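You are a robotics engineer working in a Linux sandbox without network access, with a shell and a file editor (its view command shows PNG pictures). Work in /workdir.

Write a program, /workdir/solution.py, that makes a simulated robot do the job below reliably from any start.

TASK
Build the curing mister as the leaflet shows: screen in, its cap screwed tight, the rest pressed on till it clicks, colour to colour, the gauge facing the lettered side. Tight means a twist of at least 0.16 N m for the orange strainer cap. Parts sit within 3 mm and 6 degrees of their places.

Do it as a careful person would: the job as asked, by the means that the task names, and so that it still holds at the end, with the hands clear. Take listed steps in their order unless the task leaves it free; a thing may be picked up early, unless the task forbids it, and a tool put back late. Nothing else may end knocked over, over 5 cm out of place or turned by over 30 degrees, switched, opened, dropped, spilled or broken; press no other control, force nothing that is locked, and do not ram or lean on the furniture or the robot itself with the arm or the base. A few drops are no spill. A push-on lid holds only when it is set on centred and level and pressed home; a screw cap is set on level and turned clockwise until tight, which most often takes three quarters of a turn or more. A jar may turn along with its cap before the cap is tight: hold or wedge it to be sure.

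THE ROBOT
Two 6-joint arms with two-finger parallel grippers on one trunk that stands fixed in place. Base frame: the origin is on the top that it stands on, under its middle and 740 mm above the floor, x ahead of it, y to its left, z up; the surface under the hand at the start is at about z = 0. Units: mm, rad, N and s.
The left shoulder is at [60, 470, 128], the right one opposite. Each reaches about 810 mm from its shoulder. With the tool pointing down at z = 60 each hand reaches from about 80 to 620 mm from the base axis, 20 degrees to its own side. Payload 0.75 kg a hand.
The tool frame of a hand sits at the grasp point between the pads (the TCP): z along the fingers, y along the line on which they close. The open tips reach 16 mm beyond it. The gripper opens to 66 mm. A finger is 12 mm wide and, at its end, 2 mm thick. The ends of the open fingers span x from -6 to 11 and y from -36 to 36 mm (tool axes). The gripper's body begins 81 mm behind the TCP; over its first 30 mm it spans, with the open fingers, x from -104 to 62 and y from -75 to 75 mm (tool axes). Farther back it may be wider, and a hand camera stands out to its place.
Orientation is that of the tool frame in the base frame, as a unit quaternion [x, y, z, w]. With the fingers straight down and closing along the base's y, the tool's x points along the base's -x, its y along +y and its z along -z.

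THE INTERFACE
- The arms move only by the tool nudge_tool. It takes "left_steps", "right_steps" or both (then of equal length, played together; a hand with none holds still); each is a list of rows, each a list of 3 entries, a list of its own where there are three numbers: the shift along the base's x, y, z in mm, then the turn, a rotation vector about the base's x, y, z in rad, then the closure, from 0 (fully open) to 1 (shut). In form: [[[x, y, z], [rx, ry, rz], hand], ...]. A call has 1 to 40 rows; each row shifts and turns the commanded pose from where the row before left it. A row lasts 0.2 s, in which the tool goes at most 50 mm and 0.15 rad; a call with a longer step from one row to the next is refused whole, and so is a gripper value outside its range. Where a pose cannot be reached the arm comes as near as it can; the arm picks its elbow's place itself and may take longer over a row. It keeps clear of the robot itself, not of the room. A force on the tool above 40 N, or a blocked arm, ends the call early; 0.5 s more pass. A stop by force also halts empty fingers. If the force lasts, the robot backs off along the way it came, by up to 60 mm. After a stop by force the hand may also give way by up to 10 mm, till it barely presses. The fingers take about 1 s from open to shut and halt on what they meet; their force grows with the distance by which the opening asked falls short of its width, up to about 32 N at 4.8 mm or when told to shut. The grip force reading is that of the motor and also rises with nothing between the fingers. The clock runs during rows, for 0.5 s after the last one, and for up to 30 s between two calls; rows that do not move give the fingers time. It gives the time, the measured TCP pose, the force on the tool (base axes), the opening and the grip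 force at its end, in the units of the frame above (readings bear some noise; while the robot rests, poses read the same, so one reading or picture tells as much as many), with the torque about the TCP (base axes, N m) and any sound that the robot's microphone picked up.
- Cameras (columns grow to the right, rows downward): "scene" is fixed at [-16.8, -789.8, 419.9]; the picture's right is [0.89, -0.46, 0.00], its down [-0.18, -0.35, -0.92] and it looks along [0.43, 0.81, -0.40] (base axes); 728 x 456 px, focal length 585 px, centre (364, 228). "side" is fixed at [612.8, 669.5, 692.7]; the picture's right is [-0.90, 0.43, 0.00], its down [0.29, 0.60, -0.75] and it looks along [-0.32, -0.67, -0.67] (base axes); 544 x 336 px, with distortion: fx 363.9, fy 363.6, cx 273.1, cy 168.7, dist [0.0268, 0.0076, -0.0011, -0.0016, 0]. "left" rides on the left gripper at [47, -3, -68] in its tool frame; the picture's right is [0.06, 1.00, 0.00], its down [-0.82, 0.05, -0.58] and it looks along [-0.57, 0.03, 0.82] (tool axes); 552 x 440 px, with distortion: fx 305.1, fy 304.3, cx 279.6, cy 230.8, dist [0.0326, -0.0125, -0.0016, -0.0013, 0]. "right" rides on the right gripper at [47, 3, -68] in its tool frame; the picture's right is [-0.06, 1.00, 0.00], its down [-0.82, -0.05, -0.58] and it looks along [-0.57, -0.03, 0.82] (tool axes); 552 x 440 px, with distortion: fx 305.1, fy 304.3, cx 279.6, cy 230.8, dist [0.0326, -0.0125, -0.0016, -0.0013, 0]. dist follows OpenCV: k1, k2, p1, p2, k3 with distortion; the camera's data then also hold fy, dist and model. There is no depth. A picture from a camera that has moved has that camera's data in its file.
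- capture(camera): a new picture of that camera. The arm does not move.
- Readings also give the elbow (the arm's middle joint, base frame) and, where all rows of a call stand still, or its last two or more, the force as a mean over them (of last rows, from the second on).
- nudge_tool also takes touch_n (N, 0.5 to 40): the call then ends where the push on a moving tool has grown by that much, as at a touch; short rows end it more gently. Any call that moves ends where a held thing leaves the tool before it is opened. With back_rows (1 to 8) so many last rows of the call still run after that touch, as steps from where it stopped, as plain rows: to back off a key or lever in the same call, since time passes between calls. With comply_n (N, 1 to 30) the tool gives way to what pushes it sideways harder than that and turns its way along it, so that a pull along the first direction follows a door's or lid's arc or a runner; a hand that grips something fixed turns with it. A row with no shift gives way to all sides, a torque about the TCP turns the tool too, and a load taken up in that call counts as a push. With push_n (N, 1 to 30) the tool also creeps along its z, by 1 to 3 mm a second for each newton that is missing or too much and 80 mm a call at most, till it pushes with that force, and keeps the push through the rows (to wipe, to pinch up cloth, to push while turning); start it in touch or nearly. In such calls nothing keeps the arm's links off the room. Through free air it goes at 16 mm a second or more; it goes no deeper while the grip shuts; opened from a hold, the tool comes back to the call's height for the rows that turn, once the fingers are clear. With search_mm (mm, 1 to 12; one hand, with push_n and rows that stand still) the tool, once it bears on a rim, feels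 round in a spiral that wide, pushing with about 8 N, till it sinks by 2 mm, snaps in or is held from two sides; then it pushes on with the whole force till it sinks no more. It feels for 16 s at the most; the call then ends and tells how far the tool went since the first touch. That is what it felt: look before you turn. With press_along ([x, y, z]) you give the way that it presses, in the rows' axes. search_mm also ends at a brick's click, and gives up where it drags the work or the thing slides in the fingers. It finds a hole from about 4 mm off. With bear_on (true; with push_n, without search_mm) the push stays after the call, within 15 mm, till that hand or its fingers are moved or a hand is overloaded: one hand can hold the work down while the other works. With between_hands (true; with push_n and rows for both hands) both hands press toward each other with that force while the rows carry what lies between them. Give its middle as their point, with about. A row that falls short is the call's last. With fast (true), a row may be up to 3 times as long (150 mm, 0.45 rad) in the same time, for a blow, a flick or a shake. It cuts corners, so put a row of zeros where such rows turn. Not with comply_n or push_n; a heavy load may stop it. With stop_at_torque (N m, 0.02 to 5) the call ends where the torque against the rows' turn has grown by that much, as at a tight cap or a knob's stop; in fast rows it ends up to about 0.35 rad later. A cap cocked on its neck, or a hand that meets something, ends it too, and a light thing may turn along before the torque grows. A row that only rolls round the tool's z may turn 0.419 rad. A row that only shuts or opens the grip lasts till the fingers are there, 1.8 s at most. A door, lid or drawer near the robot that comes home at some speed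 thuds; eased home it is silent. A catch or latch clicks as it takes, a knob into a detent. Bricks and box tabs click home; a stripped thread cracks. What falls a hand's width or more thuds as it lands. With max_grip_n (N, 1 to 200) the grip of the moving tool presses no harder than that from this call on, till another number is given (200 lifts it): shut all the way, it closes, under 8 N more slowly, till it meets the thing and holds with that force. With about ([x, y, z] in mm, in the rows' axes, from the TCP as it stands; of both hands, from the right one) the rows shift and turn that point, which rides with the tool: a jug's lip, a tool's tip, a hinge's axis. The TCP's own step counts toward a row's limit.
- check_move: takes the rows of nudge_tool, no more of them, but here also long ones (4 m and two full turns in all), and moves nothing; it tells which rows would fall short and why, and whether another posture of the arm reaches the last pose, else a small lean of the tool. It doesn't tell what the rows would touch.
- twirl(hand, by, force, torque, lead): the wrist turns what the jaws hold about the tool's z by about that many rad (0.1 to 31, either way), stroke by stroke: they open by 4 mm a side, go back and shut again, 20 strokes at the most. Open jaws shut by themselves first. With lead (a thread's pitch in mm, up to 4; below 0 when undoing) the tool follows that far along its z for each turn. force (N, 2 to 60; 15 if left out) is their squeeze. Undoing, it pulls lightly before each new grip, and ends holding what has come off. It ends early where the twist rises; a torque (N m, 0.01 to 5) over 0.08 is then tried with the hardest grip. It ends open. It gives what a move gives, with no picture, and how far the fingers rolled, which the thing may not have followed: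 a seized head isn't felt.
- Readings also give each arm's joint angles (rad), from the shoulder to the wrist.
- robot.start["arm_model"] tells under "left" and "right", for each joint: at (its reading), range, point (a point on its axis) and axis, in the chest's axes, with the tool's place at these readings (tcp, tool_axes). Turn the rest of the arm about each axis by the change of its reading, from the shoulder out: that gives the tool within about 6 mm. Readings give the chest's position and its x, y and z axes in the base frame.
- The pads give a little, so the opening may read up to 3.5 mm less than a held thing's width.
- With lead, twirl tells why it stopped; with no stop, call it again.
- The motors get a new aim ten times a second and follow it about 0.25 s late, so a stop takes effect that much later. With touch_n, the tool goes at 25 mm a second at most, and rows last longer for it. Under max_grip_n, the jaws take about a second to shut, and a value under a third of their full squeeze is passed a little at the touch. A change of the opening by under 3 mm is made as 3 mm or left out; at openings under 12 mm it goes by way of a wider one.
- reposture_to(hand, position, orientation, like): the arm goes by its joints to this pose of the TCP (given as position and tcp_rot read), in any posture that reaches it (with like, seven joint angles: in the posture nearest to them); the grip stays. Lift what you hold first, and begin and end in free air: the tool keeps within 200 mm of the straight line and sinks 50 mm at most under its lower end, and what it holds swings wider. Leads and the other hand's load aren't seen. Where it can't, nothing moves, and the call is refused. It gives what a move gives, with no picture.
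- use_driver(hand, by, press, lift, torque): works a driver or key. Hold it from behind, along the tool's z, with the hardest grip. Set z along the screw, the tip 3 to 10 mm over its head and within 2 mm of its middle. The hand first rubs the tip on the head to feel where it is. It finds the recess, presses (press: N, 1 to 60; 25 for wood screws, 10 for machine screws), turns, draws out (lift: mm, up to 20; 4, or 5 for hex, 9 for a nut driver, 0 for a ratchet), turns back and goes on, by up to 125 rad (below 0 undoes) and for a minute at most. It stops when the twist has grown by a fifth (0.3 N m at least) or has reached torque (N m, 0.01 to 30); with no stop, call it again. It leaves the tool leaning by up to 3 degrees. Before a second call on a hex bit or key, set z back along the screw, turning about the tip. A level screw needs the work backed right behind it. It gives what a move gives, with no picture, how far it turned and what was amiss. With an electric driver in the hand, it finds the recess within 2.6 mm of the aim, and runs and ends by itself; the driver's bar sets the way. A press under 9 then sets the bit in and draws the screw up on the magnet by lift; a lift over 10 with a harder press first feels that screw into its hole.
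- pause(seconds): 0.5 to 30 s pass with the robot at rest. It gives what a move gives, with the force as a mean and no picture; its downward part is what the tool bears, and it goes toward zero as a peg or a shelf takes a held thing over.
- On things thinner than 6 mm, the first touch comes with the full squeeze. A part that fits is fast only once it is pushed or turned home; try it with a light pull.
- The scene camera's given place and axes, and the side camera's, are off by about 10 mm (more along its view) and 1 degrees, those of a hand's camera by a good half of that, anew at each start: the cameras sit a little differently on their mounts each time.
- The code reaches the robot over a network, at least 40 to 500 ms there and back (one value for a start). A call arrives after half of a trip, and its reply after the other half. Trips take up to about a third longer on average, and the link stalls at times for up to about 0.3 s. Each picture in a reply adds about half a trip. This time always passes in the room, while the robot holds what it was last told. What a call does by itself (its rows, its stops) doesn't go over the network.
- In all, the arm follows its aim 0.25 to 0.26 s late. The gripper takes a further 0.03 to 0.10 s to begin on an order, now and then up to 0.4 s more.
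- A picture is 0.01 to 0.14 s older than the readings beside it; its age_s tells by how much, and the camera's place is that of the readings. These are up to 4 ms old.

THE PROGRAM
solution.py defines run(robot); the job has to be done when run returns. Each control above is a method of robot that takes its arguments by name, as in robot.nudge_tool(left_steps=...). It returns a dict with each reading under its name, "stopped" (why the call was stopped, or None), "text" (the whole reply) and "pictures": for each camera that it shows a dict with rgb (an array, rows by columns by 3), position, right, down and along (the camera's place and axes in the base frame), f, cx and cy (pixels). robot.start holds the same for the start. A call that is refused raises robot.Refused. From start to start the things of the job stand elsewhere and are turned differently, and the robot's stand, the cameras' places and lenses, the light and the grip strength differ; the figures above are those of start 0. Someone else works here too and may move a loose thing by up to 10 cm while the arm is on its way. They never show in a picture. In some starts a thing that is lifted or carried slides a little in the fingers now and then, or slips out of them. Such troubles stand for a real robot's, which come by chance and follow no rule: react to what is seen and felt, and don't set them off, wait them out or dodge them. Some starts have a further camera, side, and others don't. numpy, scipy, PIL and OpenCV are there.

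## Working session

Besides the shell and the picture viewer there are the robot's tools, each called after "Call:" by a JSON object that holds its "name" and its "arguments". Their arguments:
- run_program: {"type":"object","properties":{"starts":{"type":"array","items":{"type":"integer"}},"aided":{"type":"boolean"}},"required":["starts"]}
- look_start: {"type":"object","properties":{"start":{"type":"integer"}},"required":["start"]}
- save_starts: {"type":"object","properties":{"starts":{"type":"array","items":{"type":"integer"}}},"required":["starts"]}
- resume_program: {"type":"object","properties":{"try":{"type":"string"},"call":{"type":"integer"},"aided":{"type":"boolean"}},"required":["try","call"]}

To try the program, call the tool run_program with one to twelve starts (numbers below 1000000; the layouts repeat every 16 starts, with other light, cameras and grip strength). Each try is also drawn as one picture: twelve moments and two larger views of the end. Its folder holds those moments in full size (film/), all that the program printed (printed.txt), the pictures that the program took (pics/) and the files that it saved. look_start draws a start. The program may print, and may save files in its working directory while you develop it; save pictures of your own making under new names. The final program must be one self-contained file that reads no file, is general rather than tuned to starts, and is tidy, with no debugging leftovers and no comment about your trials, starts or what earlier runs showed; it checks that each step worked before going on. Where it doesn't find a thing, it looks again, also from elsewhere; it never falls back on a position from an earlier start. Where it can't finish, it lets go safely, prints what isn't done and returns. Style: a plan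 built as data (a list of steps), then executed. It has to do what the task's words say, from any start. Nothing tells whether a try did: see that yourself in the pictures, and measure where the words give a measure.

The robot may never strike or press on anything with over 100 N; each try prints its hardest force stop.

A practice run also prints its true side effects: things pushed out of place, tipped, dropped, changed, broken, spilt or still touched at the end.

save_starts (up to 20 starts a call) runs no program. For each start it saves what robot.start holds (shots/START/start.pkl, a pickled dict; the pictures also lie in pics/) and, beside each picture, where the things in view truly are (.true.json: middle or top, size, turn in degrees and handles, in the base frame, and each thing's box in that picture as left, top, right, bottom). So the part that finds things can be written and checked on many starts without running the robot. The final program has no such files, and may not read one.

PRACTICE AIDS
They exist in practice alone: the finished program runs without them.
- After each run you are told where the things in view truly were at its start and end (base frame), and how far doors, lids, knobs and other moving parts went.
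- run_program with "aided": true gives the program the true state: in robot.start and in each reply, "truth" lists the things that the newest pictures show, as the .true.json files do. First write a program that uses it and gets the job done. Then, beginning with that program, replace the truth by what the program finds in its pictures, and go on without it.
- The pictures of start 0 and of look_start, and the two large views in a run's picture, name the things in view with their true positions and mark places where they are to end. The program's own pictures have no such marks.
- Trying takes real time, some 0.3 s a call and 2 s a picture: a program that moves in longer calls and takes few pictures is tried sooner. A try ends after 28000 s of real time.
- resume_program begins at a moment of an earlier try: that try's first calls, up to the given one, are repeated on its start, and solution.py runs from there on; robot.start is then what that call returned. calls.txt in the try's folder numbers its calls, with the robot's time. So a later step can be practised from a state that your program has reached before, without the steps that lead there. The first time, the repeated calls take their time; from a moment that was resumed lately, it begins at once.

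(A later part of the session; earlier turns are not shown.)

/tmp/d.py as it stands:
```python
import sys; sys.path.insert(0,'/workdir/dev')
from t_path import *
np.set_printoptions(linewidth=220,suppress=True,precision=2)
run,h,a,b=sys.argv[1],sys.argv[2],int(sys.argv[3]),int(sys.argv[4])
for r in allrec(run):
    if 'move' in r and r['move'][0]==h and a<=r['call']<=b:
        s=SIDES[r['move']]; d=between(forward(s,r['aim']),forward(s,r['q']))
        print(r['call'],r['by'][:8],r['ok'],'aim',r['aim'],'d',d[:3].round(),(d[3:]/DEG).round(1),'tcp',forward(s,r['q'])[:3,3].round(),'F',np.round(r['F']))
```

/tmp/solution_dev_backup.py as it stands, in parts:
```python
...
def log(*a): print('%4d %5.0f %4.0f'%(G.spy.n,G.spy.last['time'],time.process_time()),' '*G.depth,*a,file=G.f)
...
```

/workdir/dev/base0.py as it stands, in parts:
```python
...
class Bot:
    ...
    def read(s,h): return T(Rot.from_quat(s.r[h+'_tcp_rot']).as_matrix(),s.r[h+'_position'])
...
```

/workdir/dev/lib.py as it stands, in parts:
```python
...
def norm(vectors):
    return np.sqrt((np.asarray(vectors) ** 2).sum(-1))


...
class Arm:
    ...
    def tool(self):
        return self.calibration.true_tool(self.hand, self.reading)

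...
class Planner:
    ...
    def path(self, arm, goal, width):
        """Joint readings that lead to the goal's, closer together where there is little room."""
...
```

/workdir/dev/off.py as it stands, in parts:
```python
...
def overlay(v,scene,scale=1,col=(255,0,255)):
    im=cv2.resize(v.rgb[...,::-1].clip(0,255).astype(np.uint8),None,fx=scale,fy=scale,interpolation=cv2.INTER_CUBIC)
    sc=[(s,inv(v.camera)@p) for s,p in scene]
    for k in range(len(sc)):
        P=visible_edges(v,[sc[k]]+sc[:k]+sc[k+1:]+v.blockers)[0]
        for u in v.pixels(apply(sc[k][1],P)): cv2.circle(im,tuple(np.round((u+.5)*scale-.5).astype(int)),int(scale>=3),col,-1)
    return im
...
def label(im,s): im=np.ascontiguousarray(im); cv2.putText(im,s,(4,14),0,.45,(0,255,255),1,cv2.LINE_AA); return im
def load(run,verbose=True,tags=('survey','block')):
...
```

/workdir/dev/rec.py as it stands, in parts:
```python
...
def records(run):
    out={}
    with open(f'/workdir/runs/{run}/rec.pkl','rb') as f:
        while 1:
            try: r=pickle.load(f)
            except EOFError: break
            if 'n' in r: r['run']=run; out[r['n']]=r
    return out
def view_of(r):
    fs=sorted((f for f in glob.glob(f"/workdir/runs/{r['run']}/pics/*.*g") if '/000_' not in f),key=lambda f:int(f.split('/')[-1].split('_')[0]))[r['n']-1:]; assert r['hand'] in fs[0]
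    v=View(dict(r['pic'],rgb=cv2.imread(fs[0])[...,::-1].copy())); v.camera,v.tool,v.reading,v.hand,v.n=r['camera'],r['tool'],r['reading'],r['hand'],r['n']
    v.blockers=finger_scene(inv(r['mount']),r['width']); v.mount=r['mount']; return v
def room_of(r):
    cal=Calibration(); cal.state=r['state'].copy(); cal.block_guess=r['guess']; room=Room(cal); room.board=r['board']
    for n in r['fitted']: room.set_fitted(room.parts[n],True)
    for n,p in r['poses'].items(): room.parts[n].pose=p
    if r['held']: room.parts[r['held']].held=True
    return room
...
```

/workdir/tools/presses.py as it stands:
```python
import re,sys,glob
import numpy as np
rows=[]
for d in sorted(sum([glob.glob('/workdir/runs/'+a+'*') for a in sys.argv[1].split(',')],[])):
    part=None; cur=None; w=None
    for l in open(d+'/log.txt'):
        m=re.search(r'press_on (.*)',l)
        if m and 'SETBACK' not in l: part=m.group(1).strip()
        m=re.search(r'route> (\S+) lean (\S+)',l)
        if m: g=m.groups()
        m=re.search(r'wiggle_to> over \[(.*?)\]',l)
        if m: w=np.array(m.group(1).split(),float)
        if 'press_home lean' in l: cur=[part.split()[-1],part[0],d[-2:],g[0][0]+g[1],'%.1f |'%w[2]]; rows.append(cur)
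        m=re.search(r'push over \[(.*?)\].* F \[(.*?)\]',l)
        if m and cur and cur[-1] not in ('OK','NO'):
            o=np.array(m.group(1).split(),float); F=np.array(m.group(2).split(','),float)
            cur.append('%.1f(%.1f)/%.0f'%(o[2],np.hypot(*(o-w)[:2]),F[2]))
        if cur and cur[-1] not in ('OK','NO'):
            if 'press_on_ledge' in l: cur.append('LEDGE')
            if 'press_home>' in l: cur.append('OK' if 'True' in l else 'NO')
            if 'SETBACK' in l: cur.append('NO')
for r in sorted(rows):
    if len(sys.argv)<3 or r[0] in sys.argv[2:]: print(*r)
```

```bash
cd /workdir; python3 /tmp/d.py 019_start41 r 0 385 | grep "travel" | awk '{print}' | tail -32 | cut -c1-150; python3 /tmp/d.py 019_start41 l 960 1003 | cut -c1-150
```

```text
38 travel True aim [1.12 0.33 1.28 0.05 1.03 1.61] d [-1. -2. -8.] [-0.9  0.6 -0.4] tcp [292.  25. 196.] F [-10. -18.  -7.]
40 travel True aim [0.7  0.61 0.92 0.61 1.18 2.77] d [-2. -0. -9.] [-1.2  0.3  0.2] tcp [454.  -3. 196.] F [-21. -17.  -6.]
42 travel True aim [ 1.24  0.54  0.95 -0.18  1.29  1.86] d [-0. -0. -3.] [-0.   0.3 -0.4] tcp [279.  62. 194.] F [1. 2. 6.]
44 travel True aim [0.76 0.54 0.9  0.01 1.58 2.01] d [-1. -0. -7.] [-0.6  0.4  0.3] tcp [ 437. -105.  190.] F [-11. -10.  -6.]
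46 travel True aim [ 0.41  0.02  1.61 -0.03  1.41  0.91] d [  1.   3. -14.] [-0.7  2.   0. ] tcp [ 415. -320.  198.] F [17.  8.  5.]
48 travel True aim [0.31 0.   1.67 0.2  1.64 1.76] d [  3.   1. -11.] [-0.8  1.1  0.4] tcp [ 361. -333.  193.] F [16.  5.  3.]
50 travel True aim [ 0.22 -0.09  2.03  0.55  1.83  0.78] d [ 3. -1. -6.] [-0.9  0.9 -0.4] tcp [ 242. -326.  183.] F [13.  4. -0.]
52 travel True aim [1.02 0.07 1.62 0.02 1.55 1.53] d [-2. -3. -6.] [-0.8  0.8  0.2] tcp [ 241. -165.  184.] F [ -7. -13.  -4.]
54 travel True aim [1.44 0.03 1.59 0.05 1.35 1.92] d [  1.  -1. -19.] [-2.9  0.2 -0. ] tcp [104. -71. 198.] F [ 1.  2. -5.]
56 travel True aim [ 0.14 -0.48  1.81 -0.02  1.77  0.16] d [ 4.  1. -5.] [0.1 0.7 0.1] tcp [ 277. -442.  288.] F [11.  3.  6.]
86 travel True aim [ 1.33  0.12  1.94 -0.02  1.07 -0.58] d [ 0. -0. -0.] [-0.1  0.1 -0.3] tcp [ 151. -119.   78.] F [2. 2. 6.]
93 travel True aim [ 0.97  0.6   0.98 -0.01  1.55 -0.25] d [-3. -2. -8.] [-0.8  0.6  0. ] tcp [354. -45. 130.] F [-14. -20.  -5.]
106 travel True aim [ 0.14 -0.47  1.81 -0.02  1.77  0.16] d [ 4.  3. -5.] [-0.2  0.8  0.4] tcp [ 277. -440.  288.] F [11.  2.  8.]
165 travel True aim [ 0.97  0.55  1.07 -0.01  1.48 -1.88] d [-1. -4. -7.] [-0.8  0.8 -0.5] tcp [353. -50. 129.] F [-12. -18.  -4.]
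186 travel True aim [ 0.98  0.51  1.1  -0.01  1.47 -1.86] d [  1.  -1. -24.] [-2.3  1.5 -0. ] tcp [349. -48. 126.] F [ 3.  5. -5.]
208 travel True aim [ 0.98  0.51  1.1  -0.01  1.47 -1.86] d [  2.  -1. -24.] [-2.4  1.4 -0.4] tcp [347. -49. 125.] F [ 6.  7. -4.]
229 travel True aim [ 0.99  0.49  1.14 -0.01  1.45 -1.84] d [  4.  -1. -23.] [-2.3  1.2 -0.2] tcp [343. -50. 125.] F [ 6.  9. -4.]
250 travel True aim [ 0.99  0.48  1.16 -0.01  1.45 -1.83] d [  4.  -2. -23.] [-2.2  1.4 -0.4] tcp [339. -53. 123.] F [15. 22.  2.]
274 travel True aim [ 1.    0.47  1.17 -0.01  1.43 -1.82] d [  2.  -3. -23.] [-2.3  1.5 -0.1] tcp [338. -53. 124.] F [14. 22.  3.]
278 travel True aim [ 0.74  0.46  0.9   0.25  1.26 -2.42] d [  3.  -2. -34.] [-2.9  2.6 -0.3] tcp [460. -48. 231.] F [ 1.  1. -6.]
281 travel True aim [ 1.31  0.36  1.49 -0.81  0.73 -2.75] d [  4.  -2. -26.] [-2.4  1.  -0.4] tcp [303.  52. 149.] F [ 5. 20.  0.]
284 travel True aim [ 0.99  0.5   1.16 -0.01  1.45 -0.95] d [ 1. -4. -7.] [-0.9  0.1  0.4] tcp [339. -56. 130.] F [-12. -17.  -4.]
309 travel True aim [ 0.99  0.46  1.18 -0.01  1.43 -0.95] d [  3.  -5. -15.] [-1.7  1.1 -0.4] tcp [338. -57. 134.] F [ 2.  3. -0.]
323 travel True aim [ 1.    0.46  1.21 -0.01  1.41 -0.94] d [  5.  -3. -23.] [-2.2  1.4 -0.3] tcp [337. -56. 121.] F [15. 21.  2.]
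334 travel True aim [ 0.94  0.23  1.5  -0.45  1.67  0.44] d [  5.   2. -15.] [-1.1  1.9  0.5] tcp [ 355. -216.  171.] F [11. 15.  1.]
337 travel True aim [ 0.18  0.24  1.57  0.39  1.51 -1.29] d [ 5. -3. -0.] [-0.3  0.2  0.1] tcp [ 431. -327.  152.] F [2. 1. 6.]
340 travel True aim [ 0.26  0.79  1.17  0.62  1.86 -2.38] d [ 3. -5. -6.] [-0.8  0.7 -0.1] tcp [ 442. -260.   54.] F [-22.  -6.   1.]
349 travel True aim [ 1.2   0.82  0.96 -0.62  0.5   0.79] d [ 5. -4. -7.] [-0.9  0.6 -0.4] tcp [375. 166. 106.] F [-0.  1.  6.]
365 travel True aim [ 0.74  0.02  1.85 -0.41  1.37  0.48] d [  5.  -1. -11.] [-1.   1.5  0.1] tcp [ 368. -299.  146.] F [11. 10. -0.]
368 travel True aim [ 0.54  0.55  1.12 -0.02  1.9   1.87] d [ 3. -3. -5.] [-0.4  0.7  0.3] tcp [ 429. -257.  137.] F [-20. -12.  -5.]
371 travel True aim [0.38 0.83 0.99 0.07 2.04 0.15] d [ 3. -3. -5.] [-0.5  0.8 -0.3] tcp [ 448. -303.   55.] F [-25.  -9.   0.]
379 travel True aim [ 1.17  0.6   1.22 -0.41  0.56 -2.54] d [  7.  -6. -33.] [-3.   1.2 -0.4] tcp [359. 105.  96.] F [10. 22. -2.]
961 travel True aim [ 0.58  0.15  1.62 -0.18  1.6  -1.79] d [-3.  4. -2.] [0.5 0.9 0.5] tcp [372. 310. 164.] F [-14.   9.  -4.]
963 travel True aim [ 1.03 -0.12  1.9  -0.04  1.3  -1.81] d [ 3.  2. -7.] [1.6 1.  0.7] tcp [237. 194. 164.] F [ 10. -14.   4.]
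965 travel True aim [ 0.16 -0.47  1.8  -0.04  1.76  0.15] d [ 3.  1. -7.] [ 0.4  1.8 -0.2] tcp [281. 444. 289.] F [  0.  -0. -11.]
983 travel True aim [ 0.86  0.1   2.16  0.59  1.23 -0.33] d [2. 2. 3.] [ 0.2 -0.3  0.3] tcp [160. 196.  70.] F [ 3. -1.  7.]
985 travel True aim [ 1.28  0.44  1.58 -0.04  1.59 -1.96] d [ 0.  5. -2.] [0.7 0.3 0.8] tcp [171. 131.  65.] F [-4. 19. -1.]
987 travel True aim [ 1.21  0.09  1.58 -0.09  1.48 -2.28] d [ -1.   3. -15.] [3.  1.5 0.2] tcp [209. 121. 178.] F [-1. -1. -8.]
989 travel True aim [ 0.97 -0.31  2.13  0.29  1.37 -0.18] d [ 1.  1. -4.] [ 1.2  0.5 -0. ] tcp [155. 235. 161.] F [  8. -13.   4.]
991 travel True aim [ 1.19  0.03  2.33  0.13  1.62 -0.62] d [ 2. -1.  1.] [-0.6 -0.7  0.6] tcp [ 88. 337.  81.] F [ 2. -1.  4.]
993 travel True aim [ 2.26  0.18  2.27 -0.34  1.63 -1.17] d [62. 26.  6.] [-10.7  -3.6  82.5] tcp [ 78. 337.  77.] F [-1. 11.  0.]
995 travel True aim [ 1.58 -0.19  2.13 -0.21  1.82 -1.17] d [61. 24.  0.] [ 1.4 17.1 81.1] tcp [160. 326. 167.] F [ -2.   0. -11.]
997 travel True aim [ 3.15  0.05  2.07 -0.74  1.86 -0.74] d [65. 25.  1.] [13.9 54.5 60. ] tcp [-83. 368. 179.] F [ 1. -1. -7.]
999 travel False aim [ 1.26  0.52  1.8   0.05  1.7  -0.94] d [0. 0. 0.] [0. 0. 0.] tcp [131. 215.  28.] F [  3. -12.   7.]
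1000 straight False aim [ 1.28  0.6   1.75 -0.22  1.83 -1.11] d [0. 0. 0.] [0. 0. 0.] tcp [176. 228.  33.] F [  8. -15.   2.]
1003 travel True aim [ 1.78  0.58  1.75 -0.58  1.56 -1.94] d [70. 56. 37.] [  3.  -36.9  32.6] tcp [170. 191.  54.] F [ 4. 14. 12.]
```

```bash
cd /workdir; python3 tools/presses.py 019 | cut -c1-170 | sort -k2,3 | head -100; python3 - <<'E'
import pickle,collections,re
c=collections.Counter()
for side,qs,text in pickle.load(open('/workdir/runs/021_start0/check.pkl','rb')): c[re.sub(r'[\d.-]+','N',text)[:110]]+=1
print(c.most_common(6))
E
```

```text
cap d 40 l12 3.9 | -0.1(0.4)/10 OK
cap d 42 l12 3.9 | 1.0(0.1)/13 -0.0(0.5)/11 OK
cap d 43 l-34 0.1 | -0.2(0.2)/11 -1.0(0.1)/14 -9.9(5.0)/16 -11.7(5.5)/20 -13.5(7.0)/23 -15.2(9.1)/28 -15.3(9.7)/28 NO
cap d 43 l44 0.8 | -0.3(0.3)/14 OK
cap d 44 l0 4.2 | 0.8(0.5)/9 -0.1(0.4)/14 -0.6(0.4)/13 OK
cap d 45 l0 4.1 | -2.1(0.4)/6 -3.2(0.4)/4 -3.7(0.4)/16 -4.7(0.9)/21 OK
cap d 46 l24 0.0 | OK
cap d 47 l24 1.4 | 0.4(0.2)/9 -0.7(1.1)/14 OK
gauge g 40 l64 1.8 | 1.5(0.1)/13 0.5(0.5)/21 OK
knob g 40 r12 0.9 | 0.8(0.1)/10 0.7(0.0)/17 -0.3(0.4)/13 OK
riser g 40 l44 2.3 | 2.1(0.1)/10 2.0(0.1)/10 0.8(0.6)/15 OK
gauge g 41 l-34 3.3 | 2.1(0.4)/12 -0.5(0.6)/12 -0.8(0.9)/21 -1.1(1.3)/21 -1.5(1.7)/18 -2.1(2.6)/28 -16.7(8.9)/22 NO
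nozzle g 41 l44 5.3 | 4.6(0.7)/20 3.8(0.4)/15 2.7(1.9)/17 1.2(4.2)/21 -0.2(5.8)/30 LEDGE 14.5(4.1)/-11 17.9(2.9)/19 14.0(5.3)/17 OK
riser g 41 r54 0.2 | 0.1(0.1)/8 0.0(0.2)/11 -1.4(1.8)/15 OK
gauge g 42 l12 1.6 | 1.1(0.2)/18 1.1(0.1)/9 0.2(0.4)/20 OK
knob g 42 r12 2.8 | 1.6(0.3)/8 0.4(0.4)/14 OK
nozzle g 42 r-34 6.9 | 5.4(0.4)/12 1.5(0.5)/12 OK
riser g 42 r34 0.9 | 0.7(0.1)/7 0.7(0.4)/9 0.4(0.7)/15 -0.7(3.0)/20 OK
gauge g 43 r44 0.8 | 0.9(0.1)/11 0.3(0.3)/15 -0.8(1.5)/15 OK
knob g 43 r12 1.5 | 1.0(0.4)/14 0.3(0.5)/14 OK
nozzle g 43 r-34 5.0 | 4.0(0.4)/11 3.4(0.5)/12 -0.4(1.0)/14 OK
riser g 43 r44 1.3 | 1.0(0.1)/15 0.3(0.4)/17 OK
gauge g 44 l12 1.4 | 1.3(0.2)/17 1.1(0.3)/12 1.0(0.3)/15 -0.2(0.3)/26 OK
nozzle g 44 r-64 5.4 | 4.2(0.7)/13 -0.4(0.4)/12 OK
riser g 44 r34 5.0 | 0.6(0.4)/11 0.6(0.9)/9 0.4(1.2)/16 -0.9(3.0)/18 OK
gauge g 45 l-54 1.5 | 0.5(0.8)/14 -0.3(0.7)/18 OK
knob g 45 r24 0.8 | 0.8(0.1)/8 0.7(0.2)/11 0.7(0.3)/14 -0.3(1.5)/16 OK
nozzle g 45 r-34 4.9 | 4.8(0.6)/18 4.6(0.1)/11 1.0(0.1)/20 OK
riser g 45 r34 0.7 | 0.6(0.2)/6 0.7(1.0)/10 0.7(1.7)/14 0.6(2.2)/20 -1.9(3.9)/23 OK
gauge g 46 l44 1.8 | 0.8(1.3)/14 -0.1(2.1)/16 OK
knob g 46 l12 4.8 | 0.8(0.1)/13 0.6(0.3)/17 -0.4(0.7)/18 OK
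nozzle g 46 r54 5.4 | 1.1(0.1)/12 OK
riser g 46 r54 2.3 | 2.1(0.1)/8 2.1(0.1)/12 0.8(1.3)/15 OK
gauge g 47 r0 1.4 | 0.6(0.6)/14 OK
knob g 47 l-44 1.5 | -0.2(0.5)/13 -0.8(0.9)/18 OK
nozzle g 47 r-44 4.7 | 3.9(0.3)/10 -0.5(1.6)/13 OK
riser g 47 r34 1.9 | 1.6(0.1)/10 1.5(0.3)/18 -0.9(1.2)/26 OK
tail h 40 l-44 2.4 | 1.6(0.1)/18 0.6(0.3)/22 OK
tail h 42 l-34 2.8 | 1.9(0.4)/11 1.5(0.8)/12 1.2(1.4)/18 -0.4(3.6)/21 OK
tail h 43 l64 1.0 | 0.9(0.1)/12 0.6(0.4)/19 -0.6(0.5)/25 OK
tail h 44 l44 3.3 | 1.2(0.3)/11 1.0(0.5)/18 -0.2(0.7)/23 OK
tail h 45 l0 1.9 | 1.7(0.6)/18 1.7(0.7)/21 1.6(0.8)/25 0.6(0.4)/24 OK
tail h 46 l-44 2.2 | 2.2(0.2)/14 1.9(0.6)/20 1.1(0.6)/25 OK
tail h 47 l64 0.6 | 0.5(0.3)/11 0.2(0.4)/19 -1.0(0.8)/21 OK
knob r 40 r24 2.3 | 0.7(0.2)/15 -0.3(0.6)/18 OK
nozzle r 40 l0 4.4 | 1.3(0.3)/12 -0.2(0.1)/8 OK
riser r 40 r64 -0.1 | -0.2(0.1)/9 -1.3(0.1)/14 OK
knob r 41 r34 0.8 | -0.3(0.3)/12 -0.4(0.3)/16 -1.0(0.6)/14 OK
nozzle r 41 r-44 5.2 | 5.1(0.0)/12 5.0(0.2)/18 4.5(0.4)/22 2.9(2.5)/23 -2.6(6.4)/24 -7.6(10.1)/30 NO
riser r 41 l0 2.2 | 1.3(0.4)/9 OK
knob r 42 r12 0.9 | 0.8(0.0)/15 0.9(0.3)/7 0.1(0.6)/20 OK
nozzle r 42 r-44 6.4 | 5.9(0.2)/14 4.9(0.1)/15 1.1(0.7)/18 OK
riser r 42 r-44 3.2 | 2.9(0.1)/9 2.4(0.5)/11 1.9(0.8)/17 OK
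knob r 43 l44 1.4 | 1.2(0.2)/14 0.2(0.6)/17 OK
nozzle r 43 r-44 4.6 | 1.6(0.4)/12 -0.4(0.2)/16 OK
riser r 43 r34 1.3 | 0.2(0.2)/14 OK
knob r 44 r24 1.3 | 0.5(0.2)/15 0.0(0.5)/14 OK
nozzle r 44 r54 4.2 | 3.4(0.4)/15 -0.3(0.4)/12 OK
riser r 44 r64 0.9 | 0.9(1.0)/11 -0.1(0.6)/15 OK
knob r 45 r12 1.5 | 0.6(0.1)/14 0.6(0.2)/10 0.0(0.2)/20 OK
nozzle r 45 r-34 5.7 | 4.9(0.4)/17 5.1(0.1)/15 4.5(0.2)/20 3.0(1.7)/16 -4.1(3.8)/24 -4.6(4.2)/28 -5.4(4.5)/32 LEDGE 16.3(4.6)/-6 15.4(3.6)/14 OK
riser r 45 r-34 5.5 | 4.8(0.2)/13 4.6(0.2)/11 4.3(0.9)/15 4.2(1.5)/18 4.0(1.8)/21 1.5(5.3)/25 OK
knob r 46 r34 4.1 | 1.6(0.6)/10 1.4(0.4)/16 1.3(0.3)/21 0.5(1.0)/20 OK
nozzle r 46 r-34 6.6 | 3.5(0.3)/15 0.0(1.8)/12 OK
riser r 46 r-34 0.9 | 0.8(0.0)/9 0.8(0.1)/14 0.4(0.6)/17 0.6(1.4)/19 -1.0(3.3)/23 -4.2(6.7)/27 OK
knob r 47 r34 1.0 | 1.0(0.1)/9 0.1(0.3)/13 OK
nozzle r 47 r-64 3.5 | 3.3(0.3)/16 -0.7(0.3)/19 OK
riser r 47 r-34 1.6 | 0.2(0.4)/15 OK
knob y 40 r12 1.1 | 0.6(0.9)/10 0.6(0.8)/14 -0.4(0.4)/18 OK
nozzle y 40 r-34 5.6 | 5.0(0.5)/16 0.8(0.8)/19 OK
riser y 40 l34 5.2 | 1.6(0.1)/7 1.5(0.1)/10 1.5(0.3)/15 1.2(1.3)/17 0.2(3.2)/24 OK
nozzle y 41 l-12 5.3 | 1.9(0.3)/15 -0.2(0.2)/19 OK
nozzle y 41 r-44 4.8 | 4.7(0.3)/18 4.5(0.3)/19 3.9(1.3)/23 2.3(3.4)/21 -2.4(6.2)/26 -6.8(11.7)/4 NO
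riser y 41 r-44 1.3 | 1.2(0.2)/12 1.1(0.1)/12 1.0(1.1)/15 0.1(1.9)/17 -3.0(4.1)/22 OK
knob y 42 r12 3.7 | 0.8(0.1)/11 0.6(0.1)/15 -0.3(0.4)/20 OK
nozzle y 42 r24 5.3 | 2.3(0.2)/12 -0.0(0.2)/14 OK
riser y 42 r34 0.7 | 0.6(0.1)/9 0.6(0.1)/14 -0.4(0.1)/18 OK
knob y 43 l34 2.3 | 1.3(0.1)/8 0.3(0.5)/18 OK
nozzle y 43 r-54 4.7 | -0.2(0.3)/7 OK
riser y 43 r34 1.4 | 1.2(0.6)/12 0.4(0.3)/18 OK
knob y 44 r24 1.3 | 0.9(0.1)/16 0.1(0.1)/14 OK
nozzle y 44 r64 4.3 | 4.0(0.5)/15 -0.2(0.4)/16 OK
riser y 44 r44 0.5 | 0.5(0.1)/11 -0.6(0.2)/14 OK
knob y 45 r12 1.5 | 1.5(0.1)/10 1.3(0.1)/11 0.5(0.4)/14 OK
nozzle y 45 r64 4.4 | 4.0(0.8)/11 -0.9(1.0)/12 OK
riser y 45 r34 1.1 | 0.6(0.3)/6 0.6(0.3)/14 0.3(0.9)/15 -0.2(2.1)/18 -2.2(4.2)/24 -6.5(7.0)/22 OK
knob y 46 l24 1.0 | -0.2(0.6)/15 OK
nozzle y 46 r44 6.5 | 4.5(0.3)/16 4.1(0.3)/21 3.5(1.1)/23 2.2(3.1)/23 1.5(3.6)/-7 LEDGE 33.0(2.6)/-9 23.8(1.1)/-2 22.6(0.6)/7 20.8(0.8)/5 20.3(0.5)/5 16.7(1.5)/18 OK
riser y 46 r34 4.8 | 1.1(1.1)/14 0.4(1.3)/15 OK
knob y 47 l-44 -0.3 | -0.8(0.2)/13 -1.8(0.7)/17 OK
nozzle y 47 r-34 6.5 | 4.2(0.7)/13 3.5(0.4)/15 -0.6(2.2)/11 OK
riser y 47 r34 1.5 | 1.2(0.4)/13 0.2(0.5)/20 OK
[('every row is in reach', 654), ("right hand would fall short: row N, N (row N: the arm would meet the robot's body; short by N mm and N rad; no", 26), ("right hand would fall short: row N (row N: the arm would meet the robot's body; short by N mm and N rad; no cl", 26), ("left hand would fall short: row N (row N: the arm would meet the robot's body; short by N mm and N rad; no cle", 23), ("right hand would fall short: row N, N, N (row N: the arm would meet the robot's body; short by N mm and N rad;", 23), ("left hand would fall short: row N, N (row N: the arm would meet the robot's body; short by N mm and N rad; no ", 19)]
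```

```bash
cd /workdir; grep -B3 -h "does not sit in\|has shifted" runs/019_start4[0-7]/log.txt runs/018*/log.txt | cut -c1-190; grep -h "SETBACK" runs/019*/log.txt | sed 's/.*SETBACK//' | sort | uniq -c | sort -rn
```

```text
 430   796   44    find_in_hand> #80 sup 0.82 n 78 change [ 0.5 -0.1 -0.9  0.2  1.7 -0.3] y -0.2 w 18.1 err [-1.2  3.3  0.4] tilt 2/2
 430   796   44    take_in> #80 True sup 0.98 n 124 chi 2 moved [-0.1 -0.6 -0.2 -0. ]
 432   798   44    find_in_hand> #81 sup 0.00 n 0 change [0. 0. 0. 0. 0. 0.] y -0.2 w 18.1 err [-1.2  2.9  0.2] tilt 0/1
 432   798   44    SETBACK in lower_onto it does not sit in the fingers as it should
--
 741  1576  229   lower_onto 
 743  1584  230    find_in_hand> #254 sup 0.72 n 137 change [-13.2   0.5  -0.2  -0.4 -19.6   0. ] y 0.8 w 19.1 err [3.9 5.  1. ] tilt 19/1
 743  1584  230    take_in> #254 True sup 0.85 n 169 chi 5 moved [ 0.1 -0.2 -1.1 -0. ]
 743  1584  230    SETBACK in lower_onto it has shifted in the fingers
--
1002  2076  266    push over [ -5.2 -10.1 -15.2] tilt [ 2.6 -1.9 -0.2] F [4.1, -4.9, 27.7] T [-0.78, 0.4, 0.08] w 16.6
1003  2077  266    push over [ -5.3 -10.8 -15.3] tilt [ 3.1 -2.5 -0.8] F [-18.9, 7.5, 27.9] T [-0.91, 0.02, 0.44] w 16.6
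1006  2079  266    find_in_hand> #309 sup 0.20 n 83 change [  5.3  -0.5 -10.4  -0.1   1.3  -0.2] y -0.2 w 16.6 err [ 1.8  6.5 -5. ] tilt 3/71
1006  2079  266    SETBACK in press_home it does not sit in the fingers as it should
--
 382   734   31    wiggle_to> over [ 0.2 -0.5 13.9] entry 10.5 F [-1.6, -2.3, 11.3] T [0.15, -0.24, 0.12] w 19.4
 383   740   31    wiggle_to> over [ 1.1 -2.4  7.8] entry 10.5 F [2.8, 3.3, 9.5] T [0.03, 0.03, 0.0] w 19.4
 385   741   32    find_in_hand> #66 sup 0.24 n 148 change [ 2.3 -0.1 -6.2  0.2 -0.3  0.1] y -0.5 w 19.4 err [4.4 5.1 7.9] tilt 1/14
 385   741   32    SETBACK in lower_onto it does not sit in the fingers as it should
--
1006  2248  108   lower_onto 
1008  2256  109    find_in_hand> #217 sup 0.73 n 73 change [ 6.4  0.  -3.7 -0.4  5.9 -0.3] y 0.0 w 19.8 err [ 0.9 -0.7  6.2] tilt 5/2
1008  2256  109    take_in> #217 True sup 0.91 n 577 chi 3 moved [-0.1 -0.  -0.4 -0. ]
1008  2256  109    SETBACK in lower_onto it has shifted in the fingers
--
 402   751   28    wiggle_to> over [ 2.3 -1.8 12.6] entry 10.5 F [-2.2, -1.9, 10.6] T [-0.48, 0.08, -0.02] w 19.6
 404   752   28    find_in_hand> #71 sup 0.83 n 199 change [ 0.5  0.  -0.2 -0.1  3.4  0.1] y -0.1 w 19.6 err [ 2.7 -2.3  1. ] tilt 3/1
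 404   752   28    take_in> #71 True sup 0.91 n 286 chi 1 moved [0.  0.2 0.2 0. ]
 404   752   28    SETBACK in lower_onto it has shifted in the fingers
--
 450   799   41    wiggle_to> over [-4.3  0.3  6.8] entry 10.5 F [2.5, 3.3, 14.0] T [-0.39, 0.23, 0.03] w 19.9
 451   803   41    wiggle_to> over [-4.5  0.3  6.6] entry 10.5 F [3.0, 3.9, 16.8] T [-0.41, 0.32, 0.05] w 19.8
 453   805   41    find_in_hand> #95 sup 0.30 n 114 change [ -1.2  -0.5   5.    0.6 -17.9   0.1] y -0.6 w 19.8 err [-4.8  1.2 -4.2] tilt 18/24
 453   805   41    SETBACK in lower_onto it does not sit in the fingers as it should
--
 523   936   47    wiggle_to> over [-3.   0.2 11.6] entry 10.5 F [2.2, 0.6, 13.7] T [-0.39, 0.35, 0.03] w 19.6
 525   938   47    find_in_hand> #110 sup 0.77 n 180 change [-2.  -0.1 -0.8  0.2 -9.2  0. ] y -0.1 w 19.6 err [-4.6  1.3  1. ] tilt 9/8
 525   938   47    take_in> #110 True sup 0.93 n 150 chi 1 moved [-0.1  0.   0.4 -0. ]
 525   938   47    SETBACK in lower_onto it has shifted in the fingers
      9  in find_block the block is not to be seen
      6  in find_block the arm was stopped on its way
      5  in make_room no grip leads to the seat
      5  in inspect the arm was stopped on its way
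      4  in pick it is not where it was
      4  in drop_in it is not to be found
      3  in press_on it is not to be found
      3  in press_home it slipped out of the fingers
      3  in lower_onto the block is not where it was
      2  in pick the fingers did not close on it
      2  in pick the arm was stopped on its way
      2  in lower_onto it does not sit in the fingers as it should
      2  in find_block no clear way
      1  in press_home it does not sit in the fingers as it should
      1  in pick the grip is blocked
      1  in lower_onto the grip does not suit the place
      1  in lower_onto it has shifted in the fingers
      1  in lower_onto it does not go in
      1  in inspect no place to look from
      1  in inspect no clear way
      1  in grip_cap it is not seen on the well
      1  in finish the arm was stopped on its way
      1  in drop_in it is not seen in the well
```

```bash
cd /workdir; cat src/35_vision.py
```

```text
COLOUR_LOW, COLOUR_STEP, COLOUR_CELLS = np.array([-1.1, -1.8, -2.0]), np.array([0.025, 0.025, 0.125]), (104, 104, 30)


def colour_cells(features):
    cells = ((features - COLOUR_LOW.astype(np.float32)) / COLOUR_STEP.astype(np.float32)).astype(np.int32)
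    return np.ravel_multi_index(np.moveaxis(cells, -1, 0), COLOUR_CELLS, mode="clip")


def colour_tables():
    """Per colour cell: how common it is, and the evidence for each material. The last cell is 'unseen'."""
    grid = COLOUR_LOW + COLOUR_STEP * (np.indices(COLOUR_CELLS).reshape(3, -1).T + 0.5)
    density = np.zeros((len(grid), len(MATERIALS)), np.float32)
    for material, weight, mean, (aa, ba, bb, ca, cb, cc) in COLOURS:
        root = np.array([[aa, 0, 0], [ba, bb, 0], [ca, cb, cc]])
        distance = norm((grid - mean) @ np.linalg.inv(root).T) ** 2
        density[:, MATERIALS.index(material)] += weight / (aa * bb * cc) * (1 + distance / 12) ** -7.5
    shares = np.where(np.isin(MATERIALS, ["other", "wood"]), 1, 0.02).astype(np.float32)
    overall = density @ shares + 0.01
    evidence = np.clip(np.log(density / (overall[:, None] - density * (shares == 1)) + 1e-9) / 2, -1, 1)
    return np.log(overall), np.pad(evidence, ((0, 1), (0, 0)))


COMMONNESS, EVIDENCE = colour_tables()
UNSEEN = len(COMMONNESS)


class View:
    """An undistorted hand-camera picture, with the camera's pose and the fingers that block it."""

    def __init__(self, picture):
        size, distortion = picture["rgb"].shape[1::-1], np.array(picture.get("dist", np.zeros(5)), float)
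        lens = np.array([[picture["f"], 0, picture["cx"]], [0, picture.get("fy", picture["f"]), picture["cy"]], [0, 0, 1]])
        ideal = cv2.getOptimalNewCameraMatrix(lens, distortion, size, 0)[0]
        self.size, self.focal, self.centre = np.array(size), ideal.diagonal()[:2], ideal[:2, 2]
        maps = cv2.initUndistortRectifyMap(lens, distortion, None, ideal, size, cv2.CV_32FC1)
        self.rgb = cv2.remap(picture["rgb"].astype(np.float32), *maps, cv2.INTER_LINEAR, borderMode=cv2.BORDER_REPLICATE)
        left, _, right = np.linalg.svd(np.c_[picture["right"], picture["down"], picture["along"]])
        self.reported = self.camera = frame(left @ right, picture["position"])
        self.blockers = []

    def pixels(self, points):
        """Where points given in the camera's frame appear."""
        return points[..., :2] / np.maximum(points[..., 2:], 1) * self.focal + self.centre

    def rays(self, pixels):
        return unit(np.concatenate([(pixels - self.centre) / self.focal, np.ones(pixels.shape[:-1] + (1,))], -1))

    def shows(self, pixels, margin=6):
        return ((pixels > margin) & (pixels < self.size - 1 - margin)).all(-1)

    def sample(self, pixels):
        return cv2.remap(self.rgb, pixels.astype(np.float32), None, cv2.INTER_LINEAR, borderMode=cv2.BORDER_REPLICATE)

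    def silhouette(self, scene, grow):
        """Mask of the pixels covered by [(shape, pose in the camera's frame)]."""
        mask = np.zeros(self.rgb.shape[:2], np.uint8)
        for shape, pose in scene:
            for corners in shape.convex_pieces:
                points = apply(pose, corners)
                if points[:, 2].max() > 10:
                    pixels = np.clip(self.pixels(points), -9000, 9000).round().astype(np.int32)
                    cv2.fillConvexPoly(mask, cv2.convexHull(pixels), 1)
        return cv2.dilate(mask, np.ones((2 * grow + 1,) * 2, np.uint8)) > 0

    def colours(self, hidden):
        """Each pixel's two log colour ratios, less the picture's cast, and log brightness against its surroundings."""
        rgb = cv2.GaussianBlur(self.rgb, (0, 0), 0.7) + np.float32(10)
        grey = rgb.mean(2)
        small = np.where(hidden, np.median(grey[~hidden]), grey)[4::8, 4::8].clip(0, 255).astype(np.uint8)
        window = int(np.clip(8 * self.focal[0] / max(self.camera[2, 3], 1), 6, 24)) * 2 + 1
        around = cv2.resize(cv2.medianBlur(small, window).astype(np.float32), grey.shape[::-1])
        features = np.log(np.dstack([rgb[..., 0] / rgb[..., 1], rgb[..., 2] / rgb[..., 1], grey / around]))
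        some = features[::11, ::11][~hidden[::11, ::11]]
        casts = np.stack(np.meshgrid(*[np.arange(-7, 8) * 0.02] * 2, [0.0]), -1).reshape(-1, 1, 3)
        fits = COMMONNESS[colour_cells(some - casts)].mean(1) - (norm(casts[:, 0]) / 0.2) ** 2
        return features - casts[fits.argmax(), 0].astype(np.float32)

    @cached_property
    def cells(self):
        hidden = self.silhouette(self.blockers, 3)
        cells = colour_cells(self.colours(hidden))
        cells[hidden] = cells[[0, -1]] = cells[:, [0, -1]] = UNSEEN
        return cells

    def cells_at(self, pixels, cells=None):
        column, row = np.moveaxis(np.clip(pixels + 0.5, 0, self.size - 1).astype(np.int32), -1, 0)
        return (self.cells if cells is None else cells)[row, column]


def agreement(shape, poses, view, cells=None):
    """For each pose: the seen area of the shape (mm^2) and that area weighted by colour evidence."""
    points, normals, areas, materials = shape.skin
    poses = inv(view.camera) @ poses
    points, normals = apply(poses, points), rotate(poses, normals)
    seen = view.cells_at(view.pixels(points), cells)
    areas = areas * np.maximum(-(points * normals).sum(-1) / norm(points), 0) * (seen != UNSEEN)
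    return areas.sum(-1), (areas * EVIDENCE[seen, materials]).sum(-1)


def visible_edges(view, scene):
    """Edge points of scene[0] that part two materials: points, outward image normals, inner material."""
    shape, pose = scene[0]
    points, ways = shape.outline(inv(pose)[:3, 3])
    placed = apply(pose, points)
    keep = view.shows(view.pixels(placed)) & (placed[:, 2] > 15)
    points, placed, pixels = points[keep], placed[keep], view.pixels(placed[keep])
    normals = unit(view.pixels(placed + 0.1 * rotate(pose, ways[keep])) - pixels)[:, ::-1] * [1, -1]
    rays = view.rays(np.vstack([pixels + normals * offset for offset in (0, -0.4, 0.4, -2, 2)]))
    depth, material, item = (values.reshape(5, -1) for values in cast(scene, rays))
    keep = ((depth[0] > norm(placed) - 0.5) & (material[1] != material[2])
            & (material[1] == material[3]) & (material[2] == material[4]))
    flip = (item[1] != 0) & (item[2] == 0)
    normals[flip] *= -1
    return points[keep], normals[keep], np.where(flip, material[2], material[1])[keep]


def find_edges(view, pixels, normals, inner, reach):
    """Offset along each normal to the likeliest edge, and its weight."""
    offsets = np.arange(-reach - 2.5, reach + 2.51, 0.5)
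    line = pixels[:, None] + normals[:, None] * offsets[:, None]
    profile = sum(view.sample(line + side * normals[:, None, ::-1] * [1, -1]) for side in (-1, 0, 1)) / 3
    logs = np.log(profile + 12)
    logs -= 0.7 * logs.mean(2, keepdims=True)
    strength, contrast = norm(profile[:, 7:-3] - profile[:, 3:-7]), norm(logs[:, 7:-3] - logs[:, 3:-7])
    evidence = EVIDENCE[view.cells_at(line), inner[:, None]]
    peaks = np.zeros(strength.shape, bool)
    peaks[:, 1:-1] = (strength[:, 1:-1] >= strength[:, 2:]) & (strength[:, 1:-1] > strength[:, :-2])
    offsets = offsets[5:-5]
    score = (peaks * np.minimum(contrast, 0.3) * np.exp(-0.5 * (offsets / reach) ** 2)
             * np.exp(0.5 * (evidence[:, :-10] - evidence[:, 10:])))
    rows, best = np.arange(len(pixels)), np.clip(score.argmax(1), 1, len(offsets) - 2)
    before, top, after = (strength[rows, best + step] for step in (-1, 0, 1))
    fine = np.clip(0.5 * (before - after) / (before - 2 * top + after - 1e-9), -1, 1)
    return offsets[best] + 0.5 * fine, (score[rows, best] > 0.04) * np.minimum(top / 20, 1)


def edge_rows(view, points, normals, pivot):
    """How far each edge point moves along its normal (px) per step about the pivot; all in the camera's frame."""
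    scaled = normals * view.focal / points[:, 2:]
    rows = np.c_[scaled, -(scaled * points[:, :2]).sum(1) / points[:, 2]]
    return np.c_[rows, np.cross(points - pivot, rows)]


def stiffness(spread, axes=np.eye(4)):
    """Information matrix of a pose from its spreads (3 in mm, 3 in degrees) along the given axes."""
    both = np.kron(np.eye(2), axes[:3, :3])
    return both @ np.diag((np.array(spread) * [1, 1, 1, DEG, DEG, DEG]) ** -2.0) @ both.T


@dataclass
class Fit:
    pose: np.ndarray
    information: np.ndarray
    support: float
    count: int


def fit_edges(shape, pose, views, prior, others=(), reaches=(5, 3, 2), anchor=None, play=0.01):
    """Refines a pose on the edges in the views.

    The prior ties it to the anchor, the others may hide it, and each view may be off by `play` pixels.
    """
    anchor, slips = pose if anchor is None else anchor, np.zeros(2 * len(views))
    ties = np.diag(np.r_[np.zeros(6), np.full(len(slips), play ** -2.0)])
    ties[:6, :6] = prior
    for reach in reaches:
        matches = []
        for index, view in enumerate(views):
            to_camera = inv(view.camera)
            scene = [(thing, to_camera @ place) for thing, place in [(shape, pose), *others]] + view.blockers
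            points, normals, inner = visible_edges(view, scene)
            if len(points):
                pixels = view.pixels(apply(scene[0][1], points)) + slips[2 * index:][:2]
                offsets, weights = find_edges(view, pixels, normals, inner, reach)
                matches.append((view, points, normals, np.kron(np.eye(len(views))[index], normals),
                                pixels + normals * offsets[:, None], weights))
        if not matches:
            return Fit(pose, np.zeros((6, 6)), 0.0, 0)
        weights = np.concatenate([match[-1] for match in matches])
        for _ in range(4):
            rows, misses = [], []
            for view, points, normals, slip_rows, found, _ in matches:
                seen = inv(view.camera) @ pose
                placed = apply(seen, points)
                own_rows = edge_rows(view, placed, normals, seen[:3, 3]).reshape(-1, 3) @ view.camera[:3, :3].T
                rows.append(np.hstack([own_rows.reshape(-1, 6), slip_rows]))
                misses.append(((found - view.pixels(placed)) * normals).sum(1) - slip_rows @ slips)
            rows, misses = np.vstack(rows), np.concatenate(misses)
            weighted = rows.T * weights / (1 + (misses / max(0.5, reach / 4)) ** 2)
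            step = np.linalg.solve(weighted @ rows + ties, weighted @ misses + ties @ np.r_[between(pose, anchor), -slips])
            pose, slips = moved(pose, step[:6]), slips + step[6:]
    return Fit(pose, (weighted @ rows)[:6, :6], np.mean((weights > 0.4) & (abs(misses) < 1)), len(misses))


def finger_edges(view, tool, width):
    """The fingers' outline: points in the tool frame, their pixels and outward image normals."""
    points, ways = finger_outline(width)
    pixels = view.pixels(apply(tool, points))
    return points, pixels, unit(view.pixels(apply(tool, points + 0.1 * ways)) - pixels)[..., ::-1] * [1, -1]


def fit_mount(views, widths, mount):
    """The camera's pose in the tool frame, from the dark fingers' outlines; None if they aren't found."""
    start = inv(mount)
    grid = np.stack(np.meshgrid(np.arange(-18, 19, 2), np.arange(-18, 19, 2), np.arange(-27, 28, 3)), -1).reshape(-1, 3)
    tools, scores = shift(*grid.T) @ start, 0
    for view, width in zip(views, widths):
        _, pixels, normals = finger_edges(view, tools, width)
        inside, outside = (view.sample(pixels + side * normals).mean(2) for side in (-5, 5))
        scores += (np.clip(np.log((outside + 8) / (inside + 8)), 0, 0.7) * (inside < 80) * view.shows(pixels)).sum(1)
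    tool, prior = tools[scores.argmax()], stiffness((4, 4, 7, 0.7, 0.7, 0.7))
    for reach in (9, 6, 4, 3, 2, 2):
        lines = []
        for view, width in zip(views, widths):
            points, pixels, normals = finger_edges(view, tool, width)
            offsets = np.arange(-reach - 1, reach + 1.01, 0.25)
            grey = view.sample(pixels[:, None] + normals[:, None] * offsets[:, None]).mean(2)
            rise = (grey[:, 8:] - grey[:, :-8]) * (grey[:, :-8] < grey.min(1, keepdims=True) * 2 + 40)
            keep = view.shows(pixels, 8) & (rise.max(1) > 10)
            found = pixels + normals * offsets[4:-4][rise.argmax(1), None]
            lines.append((view, points[keep], normals[keep], found[keep]))
        for _ in range(6):
            rows = np.vstack([edge_rows(view, apply(tool, points), normals, tool[:3, 3]) for view, points, normals, _ in lines])
            misses = np.concatenate([((found - view.pixels(apply(tool, points))) * normals).sum(1)
                                     for view, points, normals, found in lines])
            weighted = rows.T / (max(0.4, reach / 5) ** 2 + misses ** 2)
            tool = moved(tool, np.linalg.solve(weighted @ rows + prior, weighted @ misses + prior @ between(tool, start)))
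    return inv(tool) if np.sum(abs(misses) < 0.7) > 70 * len(views) else None
```

```bash
cd /workdir; grep -l "#81 sup 0.00 n 0" runs/01[89]*/log.txt; grep -l "#254 sup 0.72 n 137" runs/01[89]*/log.txt; grep -l "#66 sup 0.24 n 148" runs/01[89]*/log.txt;  cat > /tmp/v.py <<'E'
import sys; sys.path.insert(0,'/workdir/dev')
from rec import *
ims=[]
for run,ns in (('019_start42',(80,81)),('019_start43',(253,254)),('019_start45',(65,66))):
    R=records(run)
    for n in ns:
        r=R[n]; v=view_of(r); room=room_of(r)
        if not r['held']: print(run,n,'none held'); continue
        p=room.parts[r['held']]; P=v.tool@r['grasp']
        ims.append(label(overlay(v,[(p.shape,P),(room.assembly,room.block)],1),'%s %d %s'%(run,n,p.name)))
cv2.imwrite('/workdir/view/m.png',np.hstack([np.vstack(ims[i:i+2]) for i in range(0,len(ims)-1,2)]))
E
python3 /tmp/v.py
```

```text
runs/019_start42/log.txt
runs/019_start43/log.txt
runs/019_start45/log.txt
```

View /workdir/view/m.png

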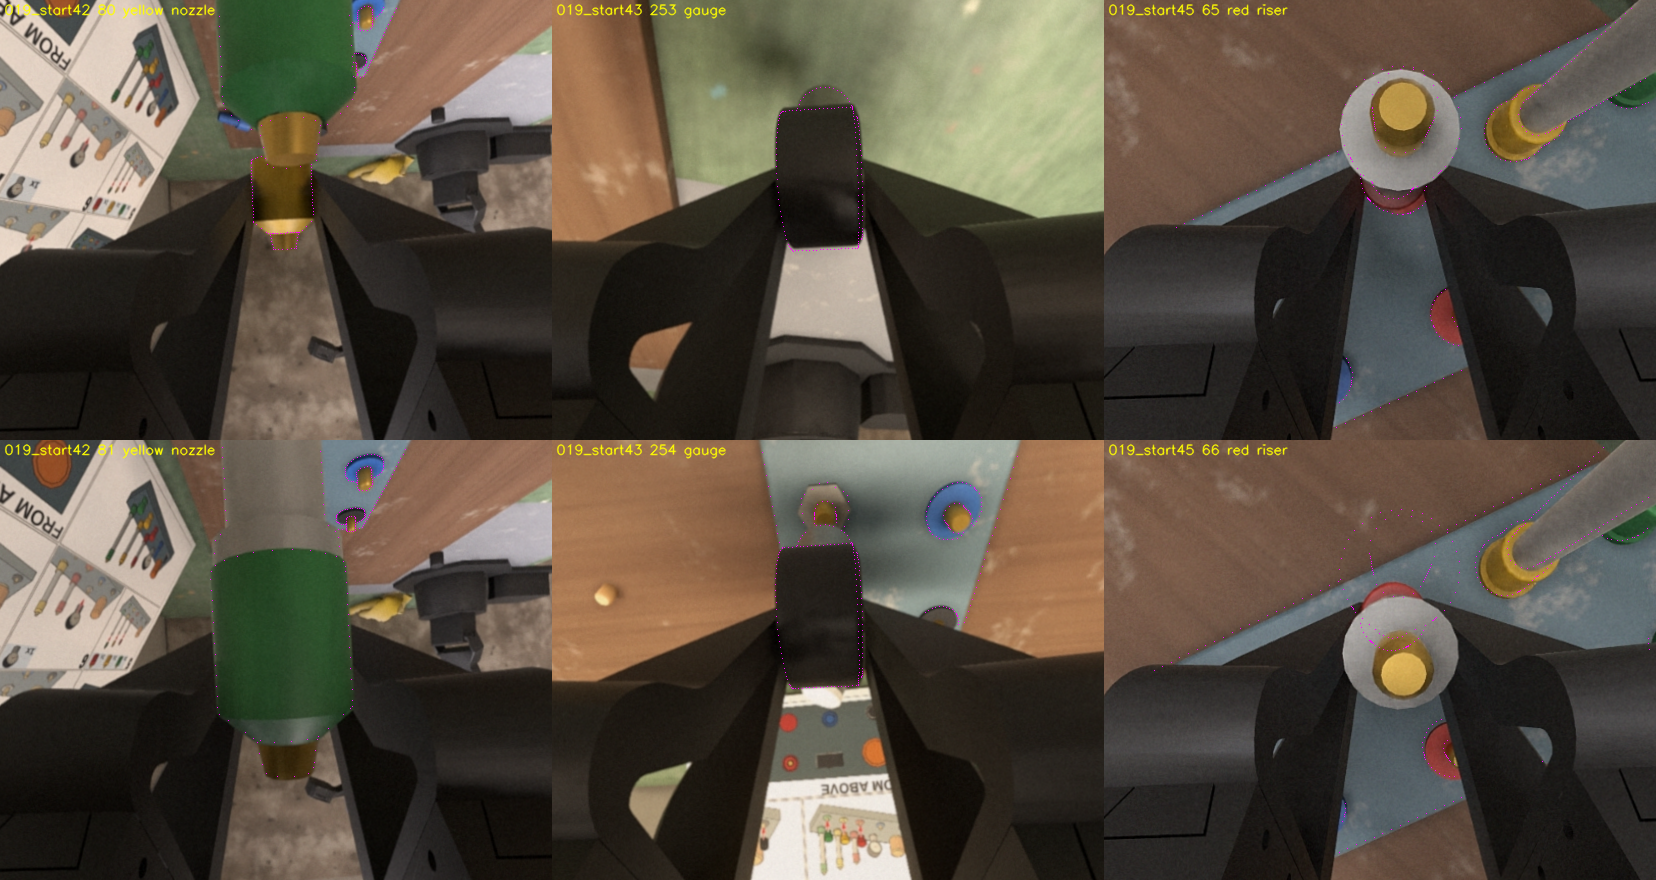

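```bash
cd /workdir; cat tools/ed.py; python3 - <<'E'
import glob,re,numpy as np
d=[]
for f in glob.glob('/workdir/runs/01[89]*/log.txt'):
    L=open(f).read().split('\n')
    for i,l in enumerate(L):
        if re.search(r' pick \w',l) and 'SETBACK' not in l:
            s=[x for x in L[i+1:i+5] if 'settle>' in x]
            if len(s)>=2: d.append(np.linalg.norm(np.array(re.search(r'\[(.*)\]',s[1]).group(1).split(),float)))
d=np.sort(d); print(len(d),d[-25:].round(1))
E
```

```text
def sub(path,old,new):
    p='/workdir/src/'+path if not path.startswith(('/','dev')) else path
    import glob
    p=glob.glob(p+'*')[0]; s=open(p).read(); assert s.count(old)==1,(p,s.count(old),old[:70]); open(p,'w').write(s.replace(old,new))
def swap(path,start,end,new):
    import glob
    p=glob.glob('/workdir/src/'+path+'*')[0]; s=open(p).read(); assert s.count(start)==1,(p,s.count(start),start); a=s.index(start); b=s.index(end,a+1) if end else len(s); open(p,'w').write(s[:a]+new+s[b:])
282 [ 1.6  1.6  1.6  1.6  1.7  1.7  1.7  1.7  1.9  1.9  2.1  2.2  2.3  2.5
  2.6  2.9  2.9  3.   3.   3.   3.4  6.4  7.6 26.9 38. ]
```

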